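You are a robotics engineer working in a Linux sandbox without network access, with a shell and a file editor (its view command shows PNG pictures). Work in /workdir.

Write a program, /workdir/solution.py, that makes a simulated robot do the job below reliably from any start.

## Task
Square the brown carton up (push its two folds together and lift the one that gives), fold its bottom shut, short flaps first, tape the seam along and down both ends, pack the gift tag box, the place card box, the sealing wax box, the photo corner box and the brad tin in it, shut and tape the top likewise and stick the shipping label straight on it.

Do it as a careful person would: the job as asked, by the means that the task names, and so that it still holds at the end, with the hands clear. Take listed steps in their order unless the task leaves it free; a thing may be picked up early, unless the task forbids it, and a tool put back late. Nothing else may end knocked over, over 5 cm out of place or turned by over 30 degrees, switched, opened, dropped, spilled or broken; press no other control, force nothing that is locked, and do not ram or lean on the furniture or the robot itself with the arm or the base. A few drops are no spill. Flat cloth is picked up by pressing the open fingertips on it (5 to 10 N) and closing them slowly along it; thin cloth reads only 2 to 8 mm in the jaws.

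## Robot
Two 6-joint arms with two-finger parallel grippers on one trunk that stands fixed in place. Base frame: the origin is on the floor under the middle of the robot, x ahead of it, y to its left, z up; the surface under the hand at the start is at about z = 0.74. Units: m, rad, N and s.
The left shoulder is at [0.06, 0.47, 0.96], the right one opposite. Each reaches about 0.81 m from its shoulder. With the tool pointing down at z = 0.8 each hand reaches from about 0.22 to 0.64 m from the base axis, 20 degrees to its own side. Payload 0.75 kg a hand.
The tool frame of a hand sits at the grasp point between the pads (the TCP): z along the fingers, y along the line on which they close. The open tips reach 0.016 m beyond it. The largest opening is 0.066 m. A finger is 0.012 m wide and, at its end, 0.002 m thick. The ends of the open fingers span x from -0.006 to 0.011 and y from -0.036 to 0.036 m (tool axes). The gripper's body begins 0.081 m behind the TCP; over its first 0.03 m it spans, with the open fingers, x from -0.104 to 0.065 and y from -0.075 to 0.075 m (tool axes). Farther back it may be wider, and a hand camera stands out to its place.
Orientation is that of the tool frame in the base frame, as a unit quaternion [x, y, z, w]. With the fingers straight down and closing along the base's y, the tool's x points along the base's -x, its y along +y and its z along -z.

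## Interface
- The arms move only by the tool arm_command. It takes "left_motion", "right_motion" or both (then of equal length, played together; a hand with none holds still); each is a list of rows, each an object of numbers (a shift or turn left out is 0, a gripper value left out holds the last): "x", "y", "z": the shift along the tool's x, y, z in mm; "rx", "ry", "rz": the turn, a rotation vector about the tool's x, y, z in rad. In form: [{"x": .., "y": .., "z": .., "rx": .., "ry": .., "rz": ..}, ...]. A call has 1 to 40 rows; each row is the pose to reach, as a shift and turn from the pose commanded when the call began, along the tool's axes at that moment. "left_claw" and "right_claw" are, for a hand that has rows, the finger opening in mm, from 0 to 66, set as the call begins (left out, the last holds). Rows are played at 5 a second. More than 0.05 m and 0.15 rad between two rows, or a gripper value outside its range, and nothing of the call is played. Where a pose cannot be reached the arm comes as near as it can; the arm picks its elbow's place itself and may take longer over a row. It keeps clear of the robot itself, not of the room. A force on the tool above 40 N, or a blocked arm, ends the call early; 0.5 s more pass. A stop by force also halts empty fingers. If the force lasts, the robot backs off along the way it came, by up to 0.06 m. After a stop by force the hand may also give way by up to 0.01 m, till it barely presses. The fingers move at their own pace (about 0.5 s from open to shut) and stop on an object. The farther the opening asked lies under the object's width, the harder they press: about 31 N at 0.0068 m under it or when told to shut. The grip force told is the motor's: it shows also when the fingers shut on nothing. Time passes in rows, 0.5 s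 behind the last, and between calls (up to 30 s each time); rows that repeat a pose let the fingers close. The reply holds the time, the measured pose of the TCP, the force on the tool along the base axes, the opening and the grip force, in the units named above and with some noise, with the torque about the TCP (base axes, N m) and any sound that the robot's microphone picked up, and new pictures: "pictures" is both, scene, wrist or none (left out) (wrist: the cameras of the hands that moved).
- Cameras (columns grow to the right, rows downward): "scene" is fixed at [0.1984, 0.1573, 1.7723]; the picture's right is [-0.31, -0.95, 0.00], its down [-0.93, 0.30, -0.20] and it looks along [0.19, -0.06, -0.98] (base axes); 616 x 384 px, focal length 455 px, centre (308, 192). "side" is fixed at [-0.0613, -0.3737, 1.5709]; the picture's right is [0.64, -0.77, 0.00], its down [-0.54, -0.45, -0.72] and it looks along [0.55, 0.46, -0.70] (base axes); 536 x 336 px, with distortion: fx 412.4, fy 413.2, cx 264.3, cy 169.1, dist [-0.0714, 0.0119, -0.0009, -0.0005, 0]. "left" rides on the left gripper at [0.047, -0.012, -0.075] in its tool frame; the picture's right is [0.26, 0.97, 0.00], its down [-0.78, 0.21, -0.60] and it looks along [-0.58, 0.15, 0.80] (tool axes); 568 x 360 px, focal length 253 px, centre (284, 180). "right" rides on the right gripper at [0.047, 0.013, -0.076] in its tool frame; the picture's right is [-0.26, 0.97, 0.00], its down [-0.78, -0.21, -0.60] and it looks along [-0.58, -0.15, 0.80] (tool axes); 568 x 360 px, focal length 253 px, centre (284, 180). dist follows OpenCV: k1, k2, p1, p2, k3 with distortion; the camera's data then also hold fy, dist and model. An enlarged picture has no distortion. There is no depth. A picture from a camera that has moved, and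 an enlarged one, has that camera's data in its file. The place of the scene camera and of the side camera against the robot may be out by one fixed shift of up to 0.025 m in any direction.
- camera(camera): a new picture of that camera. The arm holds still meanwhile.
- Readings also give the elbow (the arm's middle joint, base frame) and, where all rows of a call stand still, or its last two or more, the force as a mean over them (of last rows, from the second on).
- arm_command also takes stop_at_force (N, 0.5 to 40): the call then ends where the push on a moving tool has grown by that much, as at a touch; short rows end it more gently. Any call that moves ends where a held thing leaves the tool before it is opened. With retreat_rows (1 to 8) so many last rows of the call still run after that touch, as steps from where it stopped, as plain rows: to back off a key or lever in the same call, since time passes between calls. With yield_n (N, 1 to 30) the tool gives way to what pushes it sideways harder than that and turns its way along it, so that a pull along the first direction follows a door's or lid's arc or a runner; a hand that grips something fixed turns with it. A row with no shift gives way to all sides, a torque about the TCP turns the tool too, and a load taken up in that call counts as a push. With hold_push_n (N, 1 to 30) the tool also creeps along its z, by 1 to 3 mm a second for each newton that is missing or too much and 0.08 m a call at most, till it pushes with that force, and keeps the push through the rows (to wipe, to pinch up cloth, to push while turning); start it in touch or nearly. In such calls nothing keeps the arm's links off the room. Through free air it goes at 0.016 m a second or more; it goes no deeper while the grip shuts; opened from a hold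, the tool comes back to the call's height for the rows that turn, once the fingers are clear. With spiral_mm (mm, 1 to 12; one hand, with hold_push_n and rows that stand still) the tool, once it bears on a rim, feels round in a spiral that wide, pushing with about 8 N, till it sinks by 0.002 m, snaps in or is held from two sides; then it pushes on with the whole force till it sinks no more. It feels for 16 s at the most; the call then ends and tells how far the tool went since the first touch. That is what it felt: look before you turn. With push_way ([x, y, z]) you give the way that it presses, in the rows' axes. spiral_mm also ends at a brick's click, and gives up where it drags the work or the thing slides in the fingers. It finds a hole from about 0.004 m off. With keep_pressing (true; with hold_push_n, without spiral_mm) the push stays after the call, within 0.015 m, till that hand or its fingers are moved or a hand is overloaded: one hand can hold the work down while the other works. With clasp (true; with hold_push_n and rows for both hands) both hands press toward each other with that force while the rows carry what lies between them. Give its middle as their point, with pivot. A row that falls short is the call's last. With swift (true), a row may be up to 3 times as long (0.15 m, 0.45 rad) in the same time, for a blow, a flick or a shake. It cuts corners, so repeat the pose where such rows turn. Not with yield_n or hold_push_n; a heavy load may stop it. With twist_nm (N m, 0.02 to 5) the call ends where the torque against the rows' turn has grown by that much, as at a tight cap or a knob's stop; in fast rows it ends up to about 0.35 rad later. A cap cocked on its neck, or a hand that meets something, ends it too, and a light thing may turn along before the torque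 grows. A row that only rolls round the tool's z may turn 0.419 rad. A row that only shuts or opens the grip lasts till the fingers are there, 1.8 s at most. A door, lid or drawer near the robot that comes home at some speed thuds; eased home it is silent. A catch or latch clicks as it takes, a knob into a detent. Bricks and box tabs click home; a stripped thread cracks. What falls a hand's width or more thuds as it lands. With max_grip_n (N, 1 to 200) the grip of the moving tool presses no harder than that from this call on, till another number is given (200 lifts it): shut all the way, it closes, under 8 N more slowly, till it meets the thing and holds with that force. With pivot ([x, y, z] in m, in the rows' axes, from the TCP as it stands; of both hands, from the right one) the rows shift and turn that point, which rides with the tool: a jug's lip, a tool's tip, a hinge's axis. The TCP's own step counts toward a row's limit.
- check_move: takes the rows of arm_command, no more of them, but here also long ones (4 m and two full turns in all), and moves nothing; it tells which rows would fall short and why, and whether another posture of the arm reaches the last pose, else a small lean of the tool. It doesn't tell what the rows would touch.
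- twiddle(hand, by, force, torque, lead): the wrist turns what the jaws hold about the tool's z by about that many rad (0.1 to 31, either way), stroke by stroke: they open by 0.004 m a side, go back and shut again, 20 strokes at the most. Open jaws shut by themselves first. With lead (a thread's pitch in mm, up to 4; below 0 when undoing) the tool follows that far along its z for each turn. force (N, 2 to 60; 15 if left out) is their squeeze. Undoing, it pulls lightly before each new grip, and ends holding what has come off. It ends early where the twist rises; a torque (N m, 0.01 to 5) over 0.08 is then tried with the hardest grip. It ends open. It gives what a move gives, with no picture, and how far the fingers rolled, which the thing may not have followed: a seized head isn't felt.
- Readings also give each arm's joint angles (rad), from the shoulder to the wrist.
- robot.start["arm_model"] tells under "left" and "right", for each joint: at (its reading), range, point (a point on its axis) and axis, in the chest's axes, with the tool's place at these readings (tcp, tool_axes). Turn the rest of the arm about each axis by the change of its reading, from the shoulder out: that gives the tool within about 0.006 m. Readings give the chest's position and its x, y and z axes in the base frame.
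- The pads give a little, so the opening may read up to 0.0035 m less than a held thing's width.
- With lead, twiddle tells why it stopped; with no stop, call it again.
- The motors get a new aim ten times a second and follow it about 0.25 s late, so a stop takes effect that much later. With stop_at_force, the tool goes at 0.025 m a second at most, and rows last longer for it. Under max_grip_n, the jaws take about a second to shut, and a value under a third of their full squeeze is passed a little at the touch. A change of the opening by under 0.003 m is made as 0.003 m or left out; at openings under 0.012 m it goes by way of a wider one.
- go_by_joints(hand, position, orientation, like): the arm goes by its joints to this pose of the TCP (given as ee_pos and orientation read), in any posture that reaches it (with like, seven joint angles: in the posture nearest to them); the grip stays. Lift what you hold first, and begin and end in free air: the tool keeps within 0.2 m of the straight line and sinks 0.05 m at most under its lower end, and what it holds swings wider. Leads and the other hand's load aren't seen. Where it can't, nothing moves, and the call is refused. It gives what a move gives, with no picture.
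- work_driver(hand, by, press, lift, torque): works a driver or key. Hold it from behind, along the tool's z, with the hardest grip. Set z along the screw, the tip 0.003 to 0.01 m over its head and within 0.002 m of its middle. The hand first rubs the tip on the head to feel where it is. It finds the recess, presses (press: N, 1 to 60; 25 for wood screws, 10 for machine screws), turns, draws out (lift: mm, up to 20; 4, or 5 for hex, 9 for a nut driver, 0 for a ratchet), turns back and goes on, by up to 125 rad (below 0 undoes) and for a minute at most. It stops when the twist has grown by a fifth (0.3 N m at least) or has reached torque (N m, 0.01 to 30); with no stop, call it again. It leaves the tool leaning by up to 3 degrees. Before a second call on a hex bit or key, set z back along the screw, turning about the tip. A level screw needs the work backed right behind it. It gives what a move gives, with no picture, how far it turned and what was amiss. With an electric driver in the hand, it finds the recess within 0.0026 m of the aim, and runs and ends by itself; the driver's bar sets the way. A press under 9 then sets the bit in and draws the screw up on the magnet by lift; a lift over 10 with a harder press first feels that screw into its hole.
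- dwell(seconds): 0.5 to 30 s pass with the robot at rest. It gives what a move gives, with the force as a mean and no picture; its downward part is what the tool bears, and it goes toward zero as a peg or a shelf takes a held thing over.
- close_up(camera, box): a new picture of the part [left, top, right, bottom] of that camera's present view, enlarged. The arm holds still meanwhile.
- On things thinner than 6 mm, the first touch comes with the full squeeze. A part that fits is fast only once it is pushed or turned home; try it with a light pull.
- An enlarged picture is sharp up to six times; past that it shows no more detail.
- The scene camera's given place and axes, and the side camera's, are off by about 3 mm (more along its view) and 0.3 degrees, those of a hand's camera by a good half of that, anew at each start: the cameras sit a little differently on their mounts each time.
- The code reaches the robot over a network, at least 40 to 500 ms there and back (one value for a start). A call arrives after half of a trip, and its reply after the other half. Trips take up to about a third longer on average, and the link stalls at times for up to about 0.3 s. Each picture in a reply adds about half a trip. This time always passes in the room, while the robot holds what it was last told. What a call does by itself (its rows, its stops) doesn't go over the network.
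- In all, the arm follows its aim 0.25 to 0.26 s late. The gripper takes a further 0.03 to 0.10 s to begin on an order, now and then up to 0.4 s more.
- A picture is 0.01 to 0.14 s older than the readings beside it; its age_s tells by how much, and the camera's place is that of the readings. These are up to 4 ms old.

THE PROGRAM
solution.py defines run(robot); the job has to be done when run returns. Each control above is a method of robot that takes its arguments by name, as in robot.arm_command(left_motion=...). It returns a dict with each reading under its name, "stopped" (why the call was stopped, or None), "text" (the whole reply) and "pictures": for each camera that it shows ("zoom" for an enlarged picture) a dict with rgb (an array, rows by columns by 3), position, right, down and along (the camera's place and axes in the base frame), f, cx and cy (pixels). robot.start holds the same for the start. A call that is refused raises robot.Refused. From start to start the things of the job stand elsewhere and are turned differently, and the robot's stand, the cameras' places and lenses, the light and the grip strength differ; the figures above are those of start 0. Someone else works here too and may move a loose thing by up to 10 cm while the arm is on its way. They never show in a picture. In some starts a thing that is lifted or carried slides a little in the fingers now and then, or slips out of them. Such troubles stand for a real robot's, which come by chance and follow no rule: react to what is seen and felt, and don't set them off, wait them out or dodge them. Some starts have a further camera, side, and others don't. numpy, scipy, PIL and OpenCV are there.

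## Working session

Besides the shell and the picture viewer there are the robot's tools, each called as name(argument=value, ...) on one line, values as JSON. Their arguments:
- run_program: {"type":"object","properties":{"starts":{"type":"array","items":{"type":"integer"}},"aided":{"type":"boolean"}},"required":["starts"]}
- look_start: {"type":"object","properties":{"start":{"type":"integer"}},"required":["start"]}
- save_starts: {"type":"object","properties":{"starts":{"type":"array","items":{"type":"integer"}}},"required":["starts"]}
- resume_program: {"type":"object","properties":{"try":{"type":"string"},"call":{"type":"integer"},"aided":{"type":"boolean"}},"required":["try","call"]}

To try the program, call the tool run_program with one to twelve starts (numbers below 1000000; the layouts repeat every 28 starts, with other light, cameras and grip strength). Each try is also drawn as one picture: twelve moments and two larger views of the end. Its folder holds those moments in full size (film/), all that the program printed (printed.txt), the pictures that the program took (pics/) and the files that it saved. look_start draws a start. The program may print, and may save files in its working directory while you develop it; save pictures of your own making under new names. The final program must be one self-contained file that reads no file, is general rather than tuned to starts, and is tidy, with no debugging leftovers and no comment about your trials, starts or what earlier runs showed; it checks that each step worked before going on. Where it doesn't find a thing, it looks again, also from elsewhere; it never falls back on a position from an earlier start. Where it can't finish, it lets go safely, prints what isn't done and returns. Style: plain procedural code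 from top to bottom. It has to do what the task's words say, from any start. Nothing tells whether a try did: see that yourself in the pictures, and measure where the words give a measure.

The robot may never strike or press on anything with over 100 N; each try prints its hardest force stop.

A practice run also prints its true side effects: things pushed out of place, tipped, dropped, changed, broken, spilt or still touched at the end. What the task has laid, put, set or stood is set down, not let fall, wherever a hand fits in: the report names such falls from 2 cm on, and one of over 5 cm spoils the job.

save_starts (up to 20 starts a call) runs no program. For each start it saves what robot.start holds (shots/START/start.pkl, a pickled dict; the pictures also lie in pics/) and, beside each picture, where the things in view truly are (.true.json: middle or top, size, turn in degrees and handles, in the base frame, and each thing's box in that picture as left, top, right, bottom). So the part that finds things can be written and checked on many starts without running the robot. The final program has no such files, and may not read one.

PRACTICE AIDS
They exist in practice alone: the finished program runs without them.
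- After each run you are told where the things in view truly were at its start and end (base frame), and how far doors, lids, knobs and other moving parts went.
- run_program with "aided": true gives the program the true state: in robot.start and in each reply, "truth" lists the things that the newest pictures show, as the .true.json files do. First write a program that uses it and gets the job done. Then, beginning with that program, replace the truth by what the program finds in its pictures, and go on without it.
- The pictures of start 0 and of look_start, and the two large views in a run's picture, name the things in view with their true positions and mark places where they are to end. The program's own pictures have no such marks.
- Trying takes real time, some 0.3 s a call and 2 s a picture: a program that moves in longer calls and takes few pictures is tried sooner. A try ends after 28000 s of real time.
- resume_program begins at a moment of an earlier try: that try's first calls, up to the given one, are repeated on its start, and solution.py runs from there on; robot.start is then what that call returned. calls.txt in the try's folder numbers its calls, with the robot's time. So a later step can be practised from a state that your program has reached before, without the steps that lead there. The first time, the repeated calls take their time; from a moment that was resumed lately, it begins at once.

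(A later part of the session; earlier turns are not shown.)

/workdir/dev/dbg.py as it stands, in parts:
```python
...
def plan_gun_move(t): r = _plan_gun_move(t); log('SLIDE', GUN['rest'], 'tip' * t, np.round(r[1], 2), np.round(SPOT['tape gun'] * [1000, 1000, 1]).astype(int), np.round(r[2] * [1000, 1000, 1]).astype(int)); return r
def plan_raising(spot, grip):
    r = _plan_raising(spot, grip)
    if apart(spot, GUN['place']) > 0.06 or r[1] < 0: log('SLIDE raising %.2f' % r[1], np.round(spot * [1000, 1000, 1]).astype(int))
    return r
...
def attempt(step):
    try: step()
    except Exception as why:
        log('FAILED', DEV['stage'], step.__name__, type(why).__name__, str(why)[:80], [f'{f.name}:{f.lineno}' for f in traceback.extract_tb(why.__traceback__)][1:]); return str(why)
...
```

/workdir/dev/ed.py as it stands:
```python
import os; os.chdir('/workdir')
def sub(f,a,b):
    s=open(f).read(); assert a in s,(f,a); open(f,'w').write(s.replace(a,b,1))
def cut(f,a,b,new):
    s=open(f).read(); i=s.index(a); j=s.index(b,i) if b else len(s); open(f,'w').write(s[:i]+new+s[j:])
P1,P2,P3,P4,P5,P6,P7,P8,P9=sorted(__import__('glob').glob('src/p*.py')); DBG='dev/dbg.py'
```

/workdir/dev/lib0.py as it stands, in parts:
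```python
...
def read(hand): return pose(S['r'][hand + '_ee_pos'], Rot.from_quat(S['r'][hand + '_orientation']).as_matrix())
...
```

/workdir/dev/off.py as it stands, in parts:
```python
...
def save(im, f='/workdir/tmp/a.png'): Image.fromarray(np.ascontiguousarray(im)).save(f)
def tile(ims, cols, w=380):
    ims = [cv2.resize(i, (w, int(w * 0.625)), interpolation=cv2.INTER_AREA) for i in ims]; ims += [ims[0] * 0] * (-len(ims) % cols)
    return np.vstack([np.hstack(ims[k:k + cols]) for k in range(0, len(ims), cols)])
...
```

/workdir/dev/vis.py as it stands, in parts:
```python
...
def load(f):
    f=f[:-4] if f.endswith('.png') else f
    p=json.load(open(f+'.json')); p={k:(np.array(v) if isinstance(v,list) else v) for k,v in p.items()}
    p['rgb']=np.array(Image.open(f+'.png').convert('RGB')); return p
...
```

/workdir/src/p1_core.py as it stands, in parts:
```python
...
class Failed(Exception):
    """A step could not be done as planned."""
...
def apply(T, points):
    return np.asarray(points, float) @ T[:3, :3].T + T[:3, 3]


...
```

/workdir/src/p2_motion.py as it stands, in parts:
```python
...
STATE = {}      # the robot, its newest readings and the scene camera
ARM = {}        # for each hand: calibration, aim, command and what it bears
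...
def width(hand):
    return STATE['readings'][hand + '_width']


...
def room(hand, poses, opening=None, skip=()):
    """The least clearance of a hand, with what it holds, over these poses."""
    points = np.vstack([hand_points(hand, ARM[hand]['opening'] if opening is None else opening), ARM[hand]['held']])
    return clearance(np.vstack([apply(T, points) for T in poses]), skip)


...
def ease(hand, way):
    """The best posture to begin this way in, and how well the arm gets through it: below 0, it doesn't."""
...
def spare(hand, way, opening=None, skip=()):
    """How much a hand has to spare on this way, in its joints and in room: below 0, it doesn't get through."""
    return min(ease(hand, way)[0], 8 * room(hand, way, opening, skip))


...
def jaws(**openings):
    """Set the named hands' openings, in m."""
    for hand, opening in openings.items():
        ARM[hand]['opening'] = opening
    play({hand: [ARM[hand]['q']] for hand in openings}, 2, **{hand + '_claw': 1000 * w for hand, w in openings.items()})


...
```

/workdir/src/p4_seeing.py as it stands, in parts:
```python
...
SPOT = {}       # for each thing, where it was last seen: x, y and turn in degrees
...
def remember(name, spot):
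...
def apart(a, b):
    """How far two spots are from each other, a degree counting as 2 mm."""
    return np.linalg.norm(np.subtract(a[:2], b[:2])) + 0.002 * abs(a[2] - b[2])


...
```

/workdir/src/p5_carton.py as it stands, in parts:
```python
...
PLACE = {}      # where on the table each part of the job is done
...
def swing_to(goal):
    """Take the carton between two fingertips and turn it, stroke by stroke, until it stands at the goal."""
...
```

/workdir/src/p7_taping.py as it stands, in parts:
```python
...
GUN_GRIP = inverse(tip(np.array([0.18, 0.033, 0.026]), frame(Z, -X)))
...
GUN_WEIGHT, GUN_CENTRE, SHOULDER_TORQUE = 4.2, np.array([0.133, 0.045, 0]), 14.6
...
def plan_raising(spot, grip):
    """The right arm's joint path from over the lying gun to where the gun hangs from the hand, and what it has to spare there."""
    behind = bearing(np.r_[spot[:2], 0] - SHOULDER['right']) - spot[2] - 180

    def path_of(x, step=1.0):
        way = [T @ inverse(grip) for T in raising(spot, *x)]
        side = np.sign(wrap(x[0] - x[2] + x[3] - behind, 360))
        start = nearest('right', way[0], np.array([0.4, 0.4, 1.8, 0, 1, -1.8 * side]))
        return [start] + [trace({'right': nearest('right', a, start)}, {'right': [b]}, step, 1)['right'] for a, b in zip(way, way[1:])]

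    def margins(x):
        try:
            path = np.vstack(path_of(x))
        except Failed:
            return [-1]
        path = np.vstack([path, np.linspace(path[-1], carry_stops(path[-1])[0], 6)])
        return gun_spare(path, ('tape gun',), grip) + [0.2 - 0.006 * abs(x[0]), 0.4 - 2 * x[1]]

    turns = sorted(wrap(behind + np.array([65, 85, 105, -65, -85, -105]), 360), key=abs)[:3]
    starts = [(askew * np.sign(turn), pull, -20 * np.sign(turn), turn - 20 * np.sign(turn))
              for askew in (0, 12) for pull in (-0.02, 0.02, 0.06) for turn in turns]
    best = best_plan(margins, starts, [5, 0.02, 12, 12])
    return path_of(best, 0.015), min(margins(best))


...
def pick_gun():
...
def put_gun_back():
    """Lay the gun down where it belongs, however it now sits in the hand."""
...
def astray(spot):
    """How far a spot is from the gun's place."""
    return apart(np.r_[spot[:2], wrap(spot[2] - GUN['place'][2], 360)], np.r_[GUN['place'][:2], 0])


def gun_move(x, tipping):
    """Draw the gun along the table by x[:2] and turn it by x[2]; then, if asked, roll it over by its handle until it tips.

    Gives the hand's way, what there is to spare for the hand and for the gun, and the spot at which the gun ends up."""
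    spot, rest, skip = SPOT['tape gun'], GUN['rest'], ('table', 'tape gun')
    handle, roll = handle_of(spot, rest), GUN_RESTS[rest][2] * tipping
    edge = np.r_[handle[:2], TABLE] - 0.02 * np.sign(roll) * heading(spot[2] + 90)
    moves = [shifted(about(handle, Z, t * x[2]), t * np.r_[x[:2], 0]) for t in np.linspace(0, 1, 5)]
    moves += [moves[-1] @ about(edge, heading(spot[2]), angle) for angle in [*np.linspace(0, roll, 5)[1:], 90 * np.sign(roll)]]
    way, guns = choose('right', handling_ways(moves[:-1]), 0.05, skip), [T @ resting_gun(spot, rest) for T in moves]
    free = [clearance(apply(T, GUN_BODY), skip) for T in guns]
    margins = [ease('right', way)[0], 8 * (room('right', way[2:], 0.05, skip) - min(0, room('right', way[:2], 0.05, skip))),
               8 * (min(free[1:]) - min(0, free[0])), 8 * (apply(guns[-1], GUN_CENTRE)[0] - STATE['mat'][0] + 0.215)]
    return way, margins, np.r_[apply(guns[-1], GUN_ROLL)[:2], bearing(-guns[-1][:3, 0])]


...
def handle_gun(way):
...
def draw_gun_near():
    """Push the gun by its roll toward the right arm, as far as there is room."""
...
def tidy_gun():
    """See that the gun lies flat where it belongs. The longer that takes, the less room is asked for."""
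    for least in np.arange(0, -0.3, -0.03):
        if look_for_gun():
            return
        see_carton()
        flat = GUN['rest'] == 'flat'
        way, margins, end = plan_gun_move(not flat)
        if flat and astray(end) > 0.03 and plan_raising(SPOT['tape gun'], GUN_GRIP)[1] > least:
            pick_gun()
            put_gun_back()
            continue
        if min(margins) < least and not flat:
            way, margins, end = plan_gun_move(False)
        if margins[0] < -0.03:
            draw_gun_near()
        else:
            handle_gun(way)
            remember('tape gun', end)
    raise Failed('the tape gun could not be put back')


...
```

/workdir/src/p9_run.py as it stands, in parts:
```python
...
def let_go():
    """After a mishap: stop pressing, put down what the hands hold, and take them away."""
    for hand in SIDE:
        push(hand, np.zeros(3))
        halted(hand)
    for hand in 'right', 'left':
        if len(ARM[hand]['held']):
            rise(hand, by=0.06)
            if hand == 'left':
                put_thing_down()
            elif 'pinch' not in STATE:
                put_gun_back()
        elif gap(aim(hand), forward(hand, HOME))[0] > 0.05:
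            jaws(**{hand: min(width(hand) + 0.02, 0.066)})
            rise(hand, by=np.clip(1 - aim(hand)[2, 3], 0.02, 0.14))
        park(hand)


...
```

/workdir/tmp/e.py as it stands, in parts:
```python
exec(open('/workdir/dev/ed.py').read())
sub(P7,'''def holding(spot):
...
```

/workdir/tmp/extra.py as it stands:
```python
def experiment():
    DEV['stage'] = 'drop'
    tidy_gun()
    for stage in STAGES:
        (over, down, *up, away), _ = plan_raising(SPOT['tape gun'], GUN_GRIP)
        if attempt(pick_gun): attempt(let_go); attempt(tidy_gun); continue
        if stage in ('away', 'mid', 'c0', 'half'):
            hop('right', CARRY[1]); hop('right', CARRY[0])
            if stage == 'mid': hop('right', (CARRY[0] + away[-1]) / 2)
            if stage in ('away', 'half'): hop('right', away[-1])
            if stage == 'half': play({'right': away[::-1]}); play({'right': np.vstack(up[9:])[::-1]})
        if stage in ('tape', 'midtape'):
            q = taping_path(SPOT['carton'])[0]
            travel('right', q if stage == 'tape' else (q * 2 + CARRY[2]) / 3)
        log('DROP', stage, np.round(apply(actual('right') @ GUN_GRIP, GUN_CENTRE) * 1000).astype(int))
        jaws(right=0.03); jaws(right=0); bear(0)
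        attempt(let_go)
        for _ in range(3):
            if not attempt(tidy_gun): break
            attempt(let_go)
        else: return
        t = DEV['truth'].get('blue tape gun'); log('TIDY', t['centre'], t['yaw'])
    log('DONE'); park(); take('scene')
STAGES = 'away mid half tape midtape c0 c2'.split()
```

View /workdir/runs/133_start56/film.png

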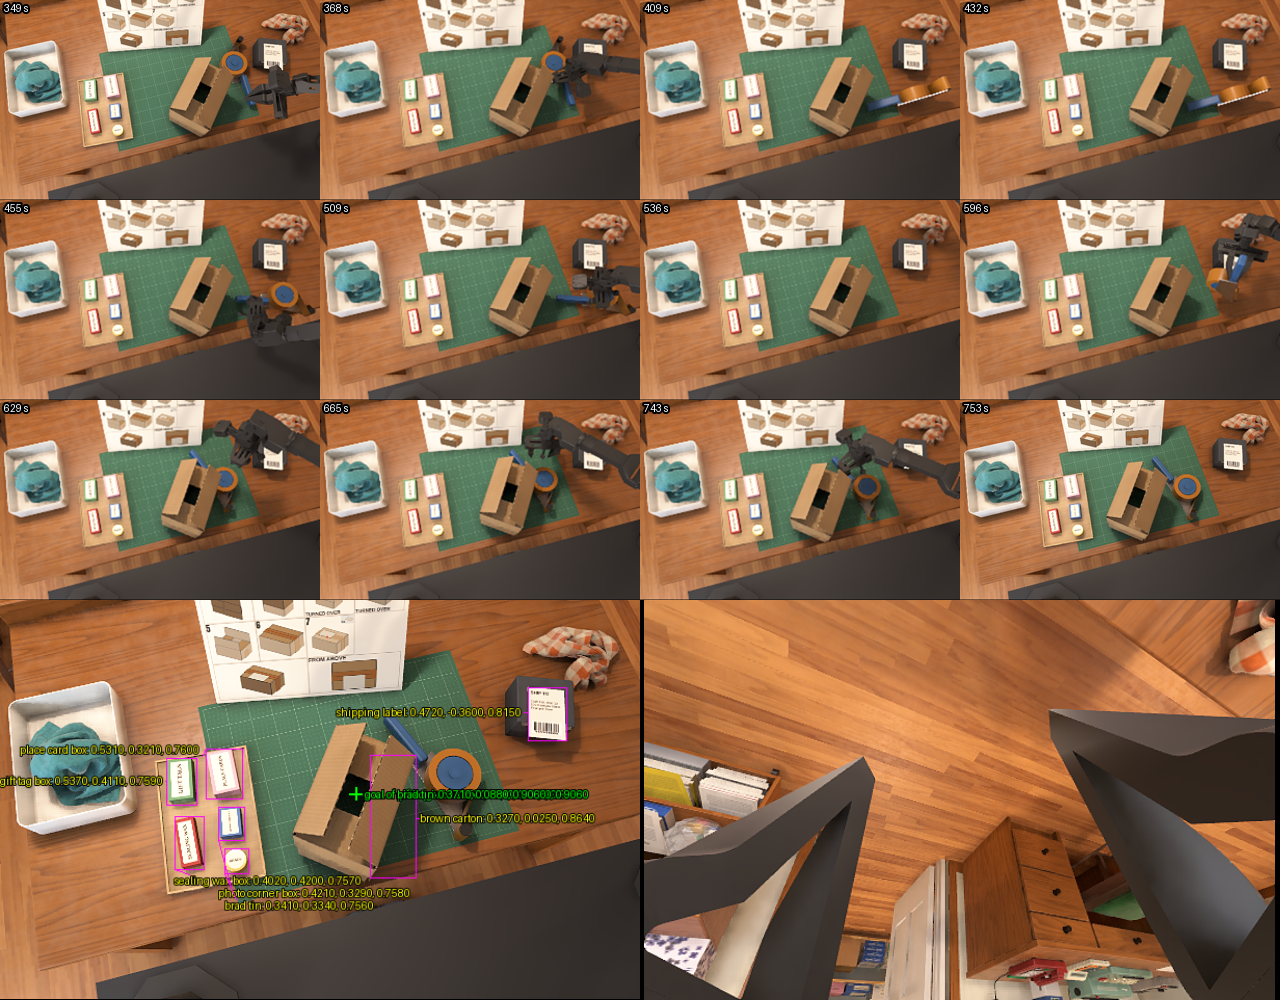

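```bash
cd /workdir && cat > tmp/e1.py <<'EOF'
exec(open('/workdir/dev/ed.py').read())
sub(P7, '''    margins = [ease('right', way)[0], 8 * (room('right', way[2:], 0.05, skip) - min(0, room('right', way[:2], 0.05, skip))),
               8 * (min(free[1:]) - min(0, free[0])), 8 * (apply(guns[-1], GUN_CENTRE)[0] - STATE['mat'][0] + 0.215)]
''', '''    margins = [spare('right', way, 0.05, skip), 8 * (min(free[1:]) - min(0, free[0])),
               8 * (apply(guns[-1], GUN_CENTRE)[0] - STATE['mat'][0] + 0.215)]
''')
cut(P7, '''        if flat and astray(end) > 0.03 and plan_raising''', '''    raise Failed('the tape gun could not be put back')''', '''        stuck = min(margins) < least or flat and astray(end) > 0.03
        if stuck and flat and plan_raising(SPOT['tape gun'], GUN_GRIP)[1] > least:
            pick_gun()
            put_gun_back()
        elif stuck and SPOT['tape gun'][1] < SPOT['carton'][1] and apart(SPOT['carton'], PLACE['middle']) > 0.05:
            swing_to(PLACE['middle'])
        else:
            if stuck and not flat:
                way, margins, end = plan_gun_move(False)
            if margins[0] < least / 2 - 0.03:
                draw_gun_near()
            else:
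                handle_gun(way)
                remember('tape gun', end)
''')
sub(P9, '''            jaws(**{hand: min(width(hand) + 0.02, 0.066)})
''', '''            if width(hand) > ARM[hand]['opening'] + 0.004:
                jaws(**{hand: min(width(hand) + 0.02, 0.066)})
''')
sub('tmp/extra.py', '''    for stage in STAGES:
''', '''    for stage in STAGES:
        attempt(line_up)
''')
sub('tmp/extra.py', "STAGES = 'away mid half tape midtape c0 c2'", "STAGES = 'mid half tape midtape c0 c2'")
EOF
python3 tmp/e1.py && ./mk
```

```text
(no output)
```

resume_program(try="128_start56", call=188, aided=true)

```text
start 56: the program ran to its end; ended at 468 s after 61 calls; force stops 0; side effects: none; picture: runs/134_start56/film.png
truly, at the start (base frame, m): gift tag box middle [0.537, 0.411, 0.759], turned -97.0 degrees; brown carton inside top [0.349, 0.089, 0.818], turned -76.0 degrees; place card box middle [0.531, 0.321, 0.76], turned -91.0 degrees; sealing wax box middle [0.402, 0.42, 0.757], turned -91.0 degrees; photo corner box middle [0.421, 0.329, 0.758], turned -97.0 degrees; brad tin middle [0.341, 0.334, 0.756], turned -94.0 degrees; shipping label middle [0.472, -0.36, 0.815], turned -111.0 degrees; order tray middle [0.449, 0.372, 0.745], turned -94.0 degrees; brown carton back bottom flap middle [0.344, -0.067, 0.751], turned to 0.0 degrees (shut 90.0, open 0.0); brown carton front bottom flap middle [0.306, 0.078, 0.742], turned to 0.0 degrees (shut 90.0, open 0.0); brown carton back wall middle [0.427, -0.046, 0.751], turned to 178.0 degrees (shut 90.0, open 0.0); brown carton left bottom flap middle [0.301, 0.113, 0.748], turned to 0.0 degrees (shut 90.0, open 0.0); brown carton left wall middle [0.381, 0.134, 0.748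], turned to 2.0 degrees (shut 90.0, open 0.0); brown carton back top flap middle [0.511, -0.024, 0.751], turned to 0.0 degrees (shut 90.0, open 0.0); brown carton front top flap middle [0.474, 0.121, 0.742], turned to 0.0 degrees (shut 90.0, open 0.0); blue tape gun middle [0.456, -0.211, 0.769], turned -1.0 degrees
truly, at the end (base frame, m): brown carton middle [0.302, 0.155, 0.864], turned -87.0 degrees; gift tag box middle [0.537, 0.411, 0.759], turned -97.0 degrees; brown carton inside top [0.379, 0.159, 0.906], turned -87.0 degrees; place card box middle [0.531, 0.321, 0.76], turned -91.0 degrees; sealing wax box middle [0.402, 0.42, 0.757], turned -91.0 degrees; photo corner box middle [0.421, 0.329, 0.758], turned -97.0 degrees; brad tin middle [0.341, 0.334, 0.756], turned -94.0 degrees; shipping label middle [0.472, -0.36, 0.815], turned -111.0 degrees
truly, parts that move: brown carton back bottom flap turns from 90 (shut) to 0 (open) degrees: 0 at the start, 0 to 46.1 on the way, 45.8 at the end; brown carton front bottom flap turns from 90 (shut) to 0 (open) degrees: 0 at the start, 0 to 46.1 on the way, 45.8 at the end; brown carton back wall turns from 90 (shut) to 0 (open) degrees: 178 at the start, 92.6 to 178 on the way, 92.6 at the end; brown carton left bottom flap turns from 90 (shut) to 0 (open) degrees: 0 at the start, 0 to 94.8 on the way, 94.8 at the end; brown carton left wall turns from 90 (shut) to 0 (open) degrees: 2 at the start, 2 to 87.4 on the way, 87.4 at the end; brown carton back top flap turns from 90 (shut) to 0 (open) degrees: 0 at the start, 0 to 1.5 on the way, 1.5 at the end; brown carton front top flap turns from 90 (shut) to 0 (open) degrees: 0 at the start, 0 to 1.1 on the way, 0.9 at the end; brown carton right bottom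 flap turns from 90 (shut) to 0 (open) degrees: 96.3 at the start, 96.3 to 96.3 on the way, 96.3 at the end
FAILED drop tidy_gun Failed the right hand cannot reach [ 0.52 -0.01  0.84] ['tidy_gun:1968', 'plan_raising:2467', 'plan_raising:1705', 'path_of:1690', 'nearest:171']
FAILED drop tidy_gun Failed the right hand cannot reach [ 0.53 -0.01  0.84] ['tidy_gun:1968', 'plan_raising:2467', 'plan_raising:1705', 'path_of:1690', 'nearest:171']
FAILED drop tidy_gun Failed the right hand cannot reach [ 0.53 -0.01  0.84] ['tidy_gun:1968', 'plan_raising:2467', 'plan_raising:1705', 'path_of:1690', 'nearest:171']
```

```bash
cd /workdir && ./lq 134_start56 | cut -c1-170 | head -30
```

```text
 398 DROP mid [ 400 -175 1044]
418 [13, 14] flat 2658 [ 500 -66 -129] | on its roll 616 [ 452 -25 -143] | on its back 353 [ 462 -27 -142] | face down 2857 [ 458 -32 -129]
 424 SLIDE face down tip [-0.14 0.2 1.97] [ 458 -32 -129] [ 493 -252 -133]
 455 SLIDE flat [-0.43 0.08 1.55] [ 514 -88 -118] [ 487 -204 -2]
 455 FAILED drop tidy_gun Failed the right hand cannot reach [ 0.52 -0.01 0.84] ['tidy_gun:1968', 'plan_raising:2467', 'plan_raising:1705', 'path_of:
 455 SLIDE flat [-0.44 0.08 1.55] [ 514 -88 -118] [ 487 -204 -2]
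 455 FAILED drop tidy_gun Failed the right hand cannot reach [ 0.53 -0.01 0.84] ['tidy_gun:1968', 'plan_raising:2467', 'plan_raising:1705', 'path_of:
 455 SLIDE flat [-0.43 0.08 1.55] [ 514 -88 -118] [ 487 -204 -2]
 455 FAILED drop tidy_gun Failed the right hand cannot reach [ 0.53 -0.01 0.84] ['tidy_gun:1968', 'plan_raising:2467', 'plan_raising:1705', 'path_of:
```

View /workdir/runs/134_start56/film.png

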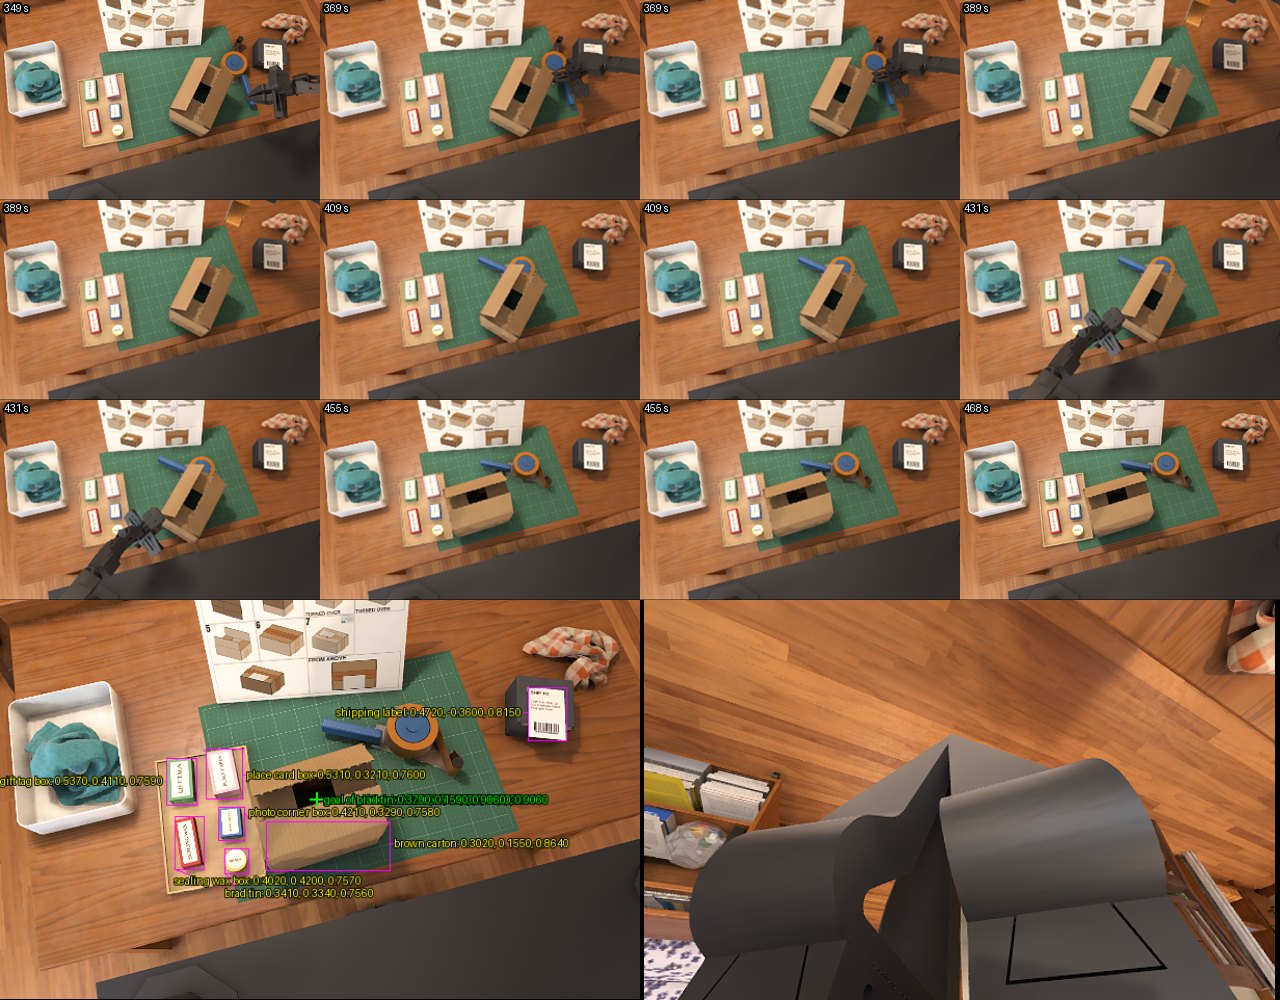

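```bash
cd /workdir && cat > tmp/e1.py <<'EOF'
exec(open('/workdir/dev/ed.py').read())
sub(P7, '''    return path_of(best, 0.015), min(margins(best))
''', '''    margin = min(margins(best))
    return path_of(best, 0.015) if margin > -1 else None, margin
''')
EOF
python3 tmp/e1.py && ./mk
```

```text
(no output)
```

resume_program(try="128_start56", call=188, aided=true)

```text
start 56: the program ran to its end; ended at 707 s after 174 calls; force stops 1, the hardest at 40 N; side effects: order tape gun is still touched; picture: runs/135_start56/film.png
truly, at the start (base frame, m): gift tag box middle [0.537, 0.411, 0.759], turned -97.0 degrees; brown carton inside top [0.349, 0.089, 0.818], turned -76.0 degrees; place card box middle [0.531, 0.321, 0.76], turned -91.0 degrees; sealing wax box middle [0.402, 0.42, 0.757], turned -91.0 degrees; photo corner box middle [0.421, 0.329, 0.758], turned -97.0 degrees; brad tin middle [0.341, 0.334, 0.756], turned -94.0 degrees; shipping label middle [0.472, -0.36, 0.815], turned -111.0 degrees; order tray middle [0.449, 0.372, 0.745], turned -94.0 degrees; brown carton back bottom flap middle [0.344, -0.067, 0.751], turned to 0.0 degrees (shut 90.0, open 0.0); brown carton front bottom flap middle [0.306, 0.078, 0.742], turned to 0.0 degrees (shut 90.0, open 0.0); brown carton back wall middle [0.427, -0.046, 0.751], turned to 178.0 degrees (shut 90.0, open 0.0); brown carton left bottom flap middle [0.301, 0.113, 0.748], turned to 0.0 degrees (shut 90.0, open 0.0); brown carton left wall middle [0.381, 0.134, 0.748], turned to 2.0 degrees (shut 90.0, open 0.0); brown carton back top flap middle [0.511, -0.024, 0.751], turned to 0.0 degrees (shut 90.0, open 0.0); brown carton front top flap middle [0.474, 0.121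, 0.742], turned to 0.0 degrees (shut 90.0, open 0.0); blue tape gun middle [0.456, -0.211, 0.769], turned -1.0 degrees
truly, at the end (base frame, m): brown carton middle [0.248, 0.231, 0.864], turned -98.0 degrees; gift tag box middle [0.546, 0.436, 0.759], turned -104.0 degrees; brown carton inside top [0.325, 0.22, 0.906], turned -98.0 degrees; place card box middle [0.529, 0.347, 0.76], turned -98.0 degrees; sealing wax box middle [0.413, 0.46, 0.757], turned -97.0 degrees; photo corner box middle [0.421, 0.367, 0.758], turned -103.0 degrees; brad tin middle [0.343, 0.381, 0.756], turned -100.0 degrees; shipping label middle [0.472, -0.36, 0.815], turned -111.0 degrees; brown carton left wall middle [0.34, 0.328, 0.864], turned to 87.4 degrees (shut 90.0, open 0.0); brown carton left bottom flap middle [0.333, 0.29, 0.905], turned to 94.8 degrees (shut 90.0, open 0.0)
truly, parts that move: brown carton back bottom flap turns from 90 (shut) to 0 (open) degrees: 0 at the start, 0 to 46.1 on the way, 45.8 at the end; brown carton front bottom flap turns from 90 (shut) to 0 (open) degrees: 0 at the start, 0 to 46.1 on the way, 45.8 at the end; brown carton back wall turns from 90 (shut) to 0 (open) degrees: 178 at the start, 92.6 to 178 on the way, 92.6 at the end; brown carton left bottom flap turns from 90 (shut) to 0 (open) degrees: 0 at the start, 0 to 94.8 on the way, 94.8 at the end; brown carton left wall turns from 90 (shut) to 0 (open) degrees: 2 at the start, 2 to 87.4 on the way, 87.4 at the end; brown carton back top flap turns from 90 (shut) to 0 (open) degrees: 0 at the start, 0 to 1.1 on the way, 1 at the end; brown carton front top flap turns from 90 (shut) to 0 (open) degrees: 0 at the start, 0 to 1.1 on the way, 1 at the end; brown carton right bottom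 flap turns from 90 (shut) to 0 (open) degrees: 96.3 at the start, 96.2 to 96.3 on the way, 96.2 at the end
FAILED drop line_up Failed the right hand cannot reach [0.41 0.02 0.95] ['line_up:2071', 'swing_to:1468', 'come_near:1170', 'approach:496']
FAILED drop tidy_gun Failed stopped in row 1 (right hand): the force on the tool passed its limit at 40 N (t ['tidy_gun:1980', 'handle_gun:1941', 'settle:2480', 'settle:519', 'play:2441', 'play:403', 'carry_on:416']
FAILED drop tidy_gun Failed something is in the way beside the tape gun ['tidy_gun:1980', 'handle_gun:1943']
FAILED drop tidy_gun Failed something is in the way beside the tape gun ['tidy_gun:1980', 'handle_gun:1943']
```

```bash
cd /workdir && ./lq 135_start56 | cut -c1-150 | head -30; grep " carton " runs/135_start56/log.txt | cut -c1-70 | tail -12
```

```text
 398 DROP mid [ 401 -175 1045]
 399 heard: thud
419 [13, 14] flat 7797 [ 347 -124 -86] | on its roll -4578 [ 308 -121 -95] | on its back -1227 [337 -10 -60] | face down 2559 [ 346 -124 -59]
 425 SLIDE flat [-0.54 0.32 1.55] [ 347 -124 -86] [ 487 -204 -2]
 425 SLIDE raising -0.37 [ 347 -124 -86]
473 [22, 23] flat 12272 [ 350 -129 -152] | on its roll -4091 [ 335 -81 -162] | on its back -2021 [ 348 -129 -143] | face down 3218 [ 350 -128 -132]
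 478 SLIDE flat [0.18 0.05 1.34] [ 350 -129 -152] [ 455 -191 -73]
 478 SLIDE raising 0.09 [ 350 -129 -152]
 513 SLIDE raising 0.10 [ 349 -129 -155]
 580 TIDY [0.463, -0.209, 0.769] -2.0
 586 FAILED drop line_up Failed the right hand cannot reach [0.41 0.02 0.95] ['line_up:2071', 'swing_to:1468', 'come_near:1170', 'approach:496']
 634 DROP half [ 338 -181 876]
 647 SLIDE flat [0.24 0.27 1.55] [ 345 -171 11] [ 487 -204 -2]
 662 STOP arm_command stopped in row 1 (right hand): the force on the tool passed its limit at 40 l [ 260 702 1014] F[-4 -4 -5] r [ 270 -211 756] F[
 663 FAILED drop tidy_gun Failed stopped in row 1 (right hand): the force on the tool passed its limit at 40 N (t ['tidy_gun:1980', 'handle_gun:1941',
 668 SLIDE flat [0.24 0.25 1.55] [321 -83 36] [ 487 -204 -2]
 681 FAILED drop tidy_gun Failed something is in the way beside the tape gun ['tidy_gun:1980', 'handle_gun:1943']
 688 SLIDE flat [0.12 0.21 1.55] [294 -22 44] [ 487 -204 -2]
 701 FAILED drop tidy_gun Failed something is in the way beside the tape gun ['tidy_gun:1980', 'handle_gun:1943']
 352 carton 2 inverted [363  -5] 139.5 [ 87  47  76  51 107] m0.91 d [
 407 carton 10 inverted [326  62] 119.5 [ 87  49  83  49 102] m0.89 d 
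 407 carton 11 inverted [326  61] 119.3 [ 87  49  83  49 106] m0.89 d 
 425 carton 15 inverted [326  62] 119.8 [ 87  49  82  49 103] m0.72 d 
 442 carton 16 inverted [325  63] 119.8 [ 87  48  83  49 104] m0.72 d 
 453 carton 17 inverted [344 158] 93.2 [90 45 90 55 96] m0.91 d [18  1
 461 carton 20 inverted [343 159] 93.2 [90 43 90 55 96] m0.91 d [0 0] 
 478 carton 24 inverted [344 158] 93.8 [90 45 89 57 93] m0.96 d [0 0] 
 580 carton 39 inverted [343 158] 93.5 [90 42 92 58 96] m0.95 d [0 0] 
 647 carton 47 inverted [343 158] 93.5 [90 45 92 58 96] m0.95 d [0 0] 
 668 carton 50 inverted [343 158] 93.5 [90 45 92 56 96] m0.96 d [0 0] 
 688 carton 53 inverted [343 158] 93.5 [90 42 92 62 96] m0.88 d [0 0] 
```

View /workdir/runs/135_start56/film.png

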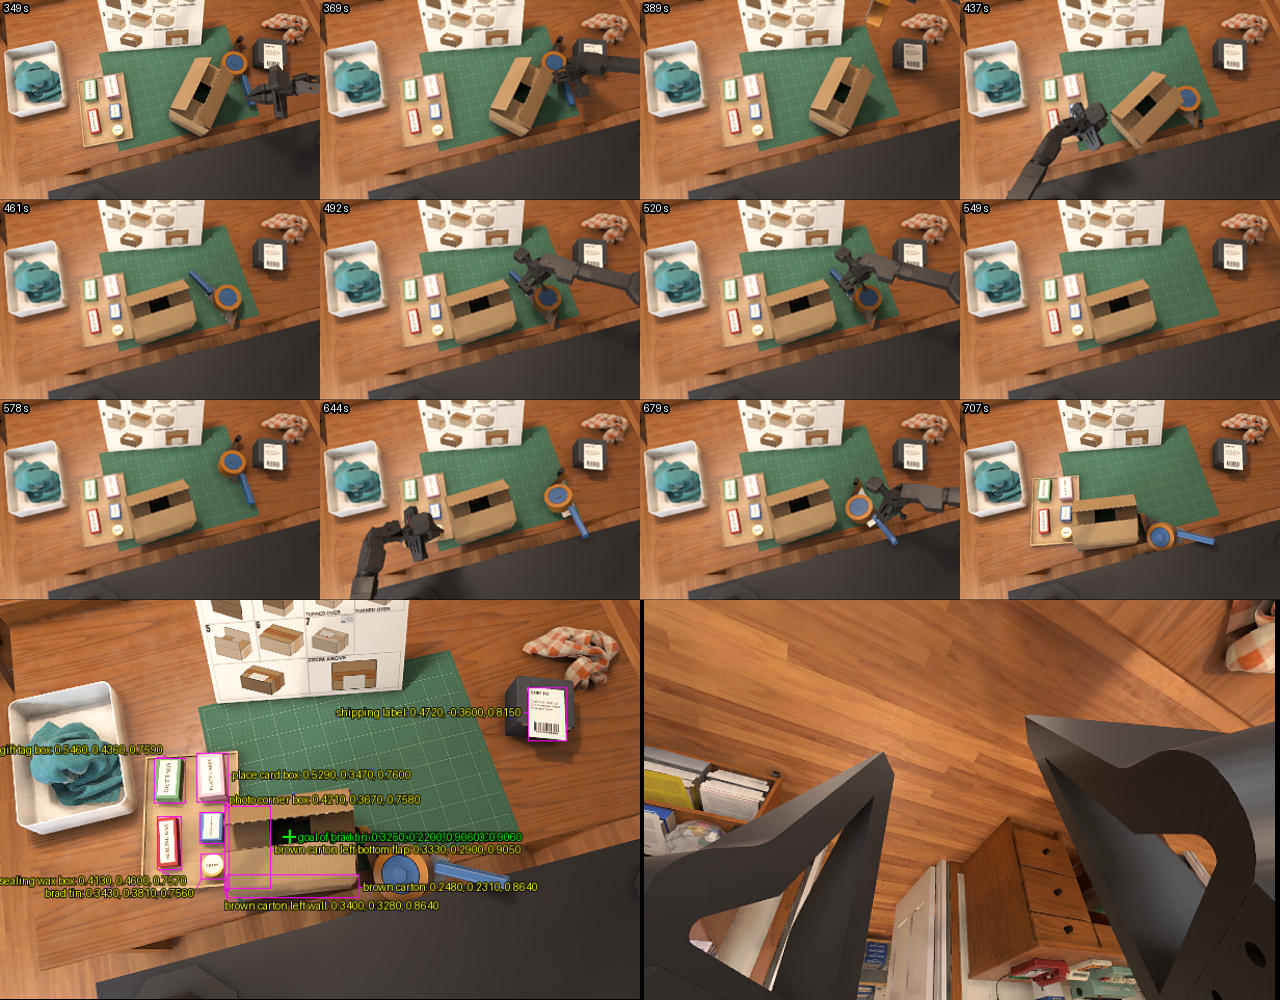

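```bash
cd /workdir && awk '$1>645 && $1<690' runs/135_start56/moves.txt | cut -c1-150; awk '$0 ~ /^1[3-5][0-9]/' runs/135_start56/calls.txt | head -5 | cut -c1-200; sed -n 75,195p src/p1_core.py | grep -v '^$' | cut -c1-170
```

```text
 656.6 336 r [ 267 -213  839] err [-0.7 -2.1 -3.6] push [0. 0. 0.] F [2. 0. 3.] w50.0
 658.6 337 r [ 267 -213  749] err [2.8 1.6 7.2] push [0. 0. 0.] F [-0. -6. 20.] w49.7
 659.7 338 r [ 267 -213  749] err [4.5 3.1 5.9] push [0. 0. 0.] F [ -2. -11.  28.] w49.3
 660.9 339 r [ 267 -213  749] err [1.9 1.9 4.9] push [0. 0. 0.] F [ -2. -10.  34.] w49.0
 665.1 342 r [ 271 -211  896] err [ 0.5 -0.2  2.4] push [0. 0. 0.] F [ 1.  0. -6.] w50.4
 679.5 349 r [ 268 -153  839] err [3.9 3.9 0.3] push [0. 0. 0.] F [ 0. -2.  9.] w49.7
 681.3 350 r [ 268 -153  749] err [ 4.7  4.  11.1] push [0. 0. 0.] F [ 0. -5. 25.] w49.3
 683.2 351 r [ 273 -149  900] err [ -3.8  -2.  -16. ] push [0. 0. 0.] F [ 0. -2. -6.] w50.4
130 235.1 s arm_command
131 237.0 s arm_command
132 239.6 s go_by_joints
133 242.2 s go_by_joints
134 244.5 s go_by_joints
def bearing(v):
    return np.arctan2(v[1], v[0]) / DEG
def wrap(value, period):
    return (value + period / 2) % period - period / 2
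def placed(spot, z=0.0):
    """The frame of a thing that stands at spot = (x, y, turn in degrees)."""
    return pose([spot[0], spot[1], z], rot(Z, spot[2] * DEG))
def tool(azimuth, tilt, roll=0):
    """Tool axes: the fingers lean by tilt from straight down toward azimuth; with no roll they close level."""
    return rot(Z, azimuth * DEG) @ rot(Y, np.pi - tilt * DEG) @ rot(Z, roll * DEG)
def tip(p, R):
    """The tool pose that puts the fingertips at p."""
    return pose(p - 0.016 * R[:, 2], R)
def touch(p, R):
    """The tool pose that puts the shut fingertips over p, with their lowest corner at its height."""
    return tip(p - (corners((-0.004, 0.008), (-0.002, 0.002), (0,)) @ R[2]).min() * Z, R)
def corners(x, y, z):
    return np.array([[a, b, c] for a in x for b in y for c in z], float)
def shell(x, y, z, step=0.02):
    """Points all over the faces of a box."""
    grid = corners(*[np.linspace(a, b, int(np.ceil((b - a) / step)) + 1) for a, b in (x, y, z)])
    return grid[np.isin(grid[:, 0], x) | np.isin(grid[:, 1], y) | np.isin(grid[:, 2], z)]
# ------------------------------------------------------------------ kinematics
SIDE = {'left': 1, 'right': -1}
SHOULDER = {hand: np.array([0.06, 0.47 * side, 0.96]) for hand, side in SIDE.items()}
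UPPER, FORE, HAND, UPRIGHT = 0.3058, 0.3, 0.1998, 1.3748
LIMITS = np.array([[-3.054, 3.054], [-1.815, 1.221], [0.035, 3.106], [-3.054, 3.054], [-1.832, 2.199], [-3.054, 3.054]])
FLANGE = rot(Y, np.pi / 2)
MOUNT = {hand: np.eye(4) for hand in SIDE}      # how each arm truly stands against its drawing
def links(hand, q):
    """A point on each joint's axis, the axes, and the tool's pose, as the robot itself reckons them."""
    m, shoulder = -SIDE[hand], SHOULDER[hand]
    A = rot(Z, m * q[0])
    elbow = shoulder + A @ rot(Y, q[1] - UPRIGHT)[:, 0] * UPPER
    B = A @ rot(Y, q[1] + q[2] - np.pi / 2)
    wrist = elbow + B[:, 0] * FORE
    C = B @ rot(X, m * q[3]) @ rot(Y, q[4])
    R = C @ rot(X, m * q[5]) @ FLANGE
    points = np.array([shoulder, shoulder, elbow, wrist, wrist, wrist])
    axes = np.array([m * Z, A[:, 1], A[:, 1], m * B[:, 0], C[:, 1], m * C[:, 0]])
    return points, axes, pose(wrist + R[:, 2] * HAND, R)
def nominal(hand, q):
    return links(hand, q)[2]
def forward(hand, q):
    return MOUNT[hand] @ nominal(hand, q)
def wrist_of(T):
    return T[:3, 3] - T[:3, 2] * HAND
def postures(hand, T):
    """Both sets of joint angles that give this pose; none where it is out of reach."""
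    m, T = -SIDE[hand], inverse(MOUNT[hand]) @ T
    d = wrist_of(T) - SHOULDER[hand]
    r = np.linalg.norm(d)
    if not 0.05 < r < UPPER + FORE - 0.001:
        return []
    yaw, rise = np.arctan2(d[1], d[0]), np.arcsin(d[2] / r)
    lift = UPRIGHT - rise - np.arccos((UPPER ** 2 + r * r - FORE ** 2) / (2 * UPPER * r))
    bend = np.pi / 2 - rise + np.arccos((FORE ** 2 + r * r - UPPER ** 2) / (2 * FORE * r)) - lift
    M = (rot(Z, yaw) @ rot(Y, lift + bend - np.pi / 2)).T @ T[:3, :3] @ FLANGE.T
    pitch = np.arccos(np.clip(M[0, 0], -1, 1))
    return [np.array([m * yaw, lift, bend, m * np.arctan2(s * M[1, 0], -s * M[2, 0]), s * pitch,
                      m * np.arctan2(s * M[0, 1], s * M[0, 2])]) for s in (1, -1)]
def nearest(hand, T, near):
    """The joint angles for this pose that follow on from near."""
    found = postures(hand, T)
    if not found:
        raise Failed(f'the {hand} hand cannot reach {np.round(T[:3, 3], 2)}')
    for q in found:
        q[[3, 5]] = near[[3, 5]] + wrap(q - near, 2 * np.pi)[[3, 5]]
    return min(found, key=lambda q: np.abs(q - near).sum())
def slack(q):
    """How far the joints are from their ends."""
    return min((q - LIMITS[:, 0]).min(), (LIMITS[:, 1] - q).min())
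def hand_points(hand, opening):
    """Points on the outside of a hand, in its tool frame: rail, two cameras, motor, wrist and fingers."""
    y = -0.012 * SIDE[hand]
    parts = [shell((-0.022, 0.022), (-0.075, 0.075), (-0.1, -0.072), 0.03),
             shell((0.036, 0.062), (y - 0.018, y + 0.018), (-0.09, -0.066), 0.04),
             shell((-0.098, -0.065), (-0.022, 0.022), (-0.135, -0.098), 0.04),
             shell((-0.122, -0.098), (-0.022, 0.022), (-0.135, -0.115), 0.05),
             shell((-0.07, 0.036), (-0.03, 0.03), (-0.15, -0.113), 0.04),
             shell((-0.035, 0.035), (-0.035, 0.035), (-0.235, -0.15), 0.04)]
    for z in (0.016, 0.004, -0.012, -0.03, -0.046, -0.06):
        t = min(1, (0.016 - z) / 0.062)
        outer = opening / 2 + 0.002 + 0.023 * t
        parts.append(corners((-0.004 - 0.023 * t, 0.008 + 0.019 * t), (-outer, outer), (z,)))
    return np.vstack(parts)
```

```bash
cd /workdir && grep -n "tape gun scene" runs/135_start56/log.txt | tail -8 | cut -c1-90; awk '$2>640 && $2<700' runs/135_start56/calls.txt | tr '\n' ';' | cut -c1-900; python3 - <<'EOF'
exec(open('/workdir/dev/off.py').read())
P=pickle.load(open('/workdir/runs/135_start56/pics.pkl','rb'))
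ims=[cv2.imdecode(P[i]['jpg'],1) for i in (46,49,52)]+[np.array(Image.open(glob.glob('/workdir/runs/135_start56/film/10_*')[0]).convert('RGB'))]
save(tile(ims,2,600))
EOF
```

```text
59: 580 tape gun scene 37 [ 494 -199] -1.2 m0.95
60: 580 tape gun scene 38 [ 494 -199] -1.2 m0.97
68: 647 tape gun scene 45 [ 345 -173] 10.8 m0.78
69: 647 tape gun scene 46 [ 345 -171] 10.8 m0.78
74: 668 tape gun scene 48 [321 -84] 34.8 m0.70
75: 668 tape gun scene 49 [321 -83] 35.5 m0.73
79: 688 tape gun scene 51 [293 -23] 44.0 m0.83
80: 688 tape gun scene 52 [294 -22] 44.0 m0.84
327 641.0 s go_by_joints;328 642.9 s go_by_joints;329 644.2 s arm_command;330 646.6 s go_by_joints;331 647.0 s close_up;332 647.7 s close_up;333 648.3 s close_up;334 655.2 s go_by_joints;335 656.6 s arm_command;336 658.6 s arm_command;337 659.7 s arm_command;338 660.9 s arm_command;339 662.1 s arm_command;340 663.2 s go_by_joints;341 665.1 s arm_command;342 668.1 s go_by_joints;343 668.5 s close_up;344 669.2 s close_up;345 669.9 s close_up;346 675.9 s go_by_joints;347 678.0 s go_by_joints;348 679.5 s arm_command;349 681.3 s arm_command;350 683.2 s arm_command;351 685.4 s go_by_joints;352 687.5 s go_by_joints;353 687.8 s close_up;354 688.5 s close_up;355 689.2 s close_up;356 695.4 s go_by_joints;357 697.5 s go_by_joints;358 699.0 s arm_command;
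```

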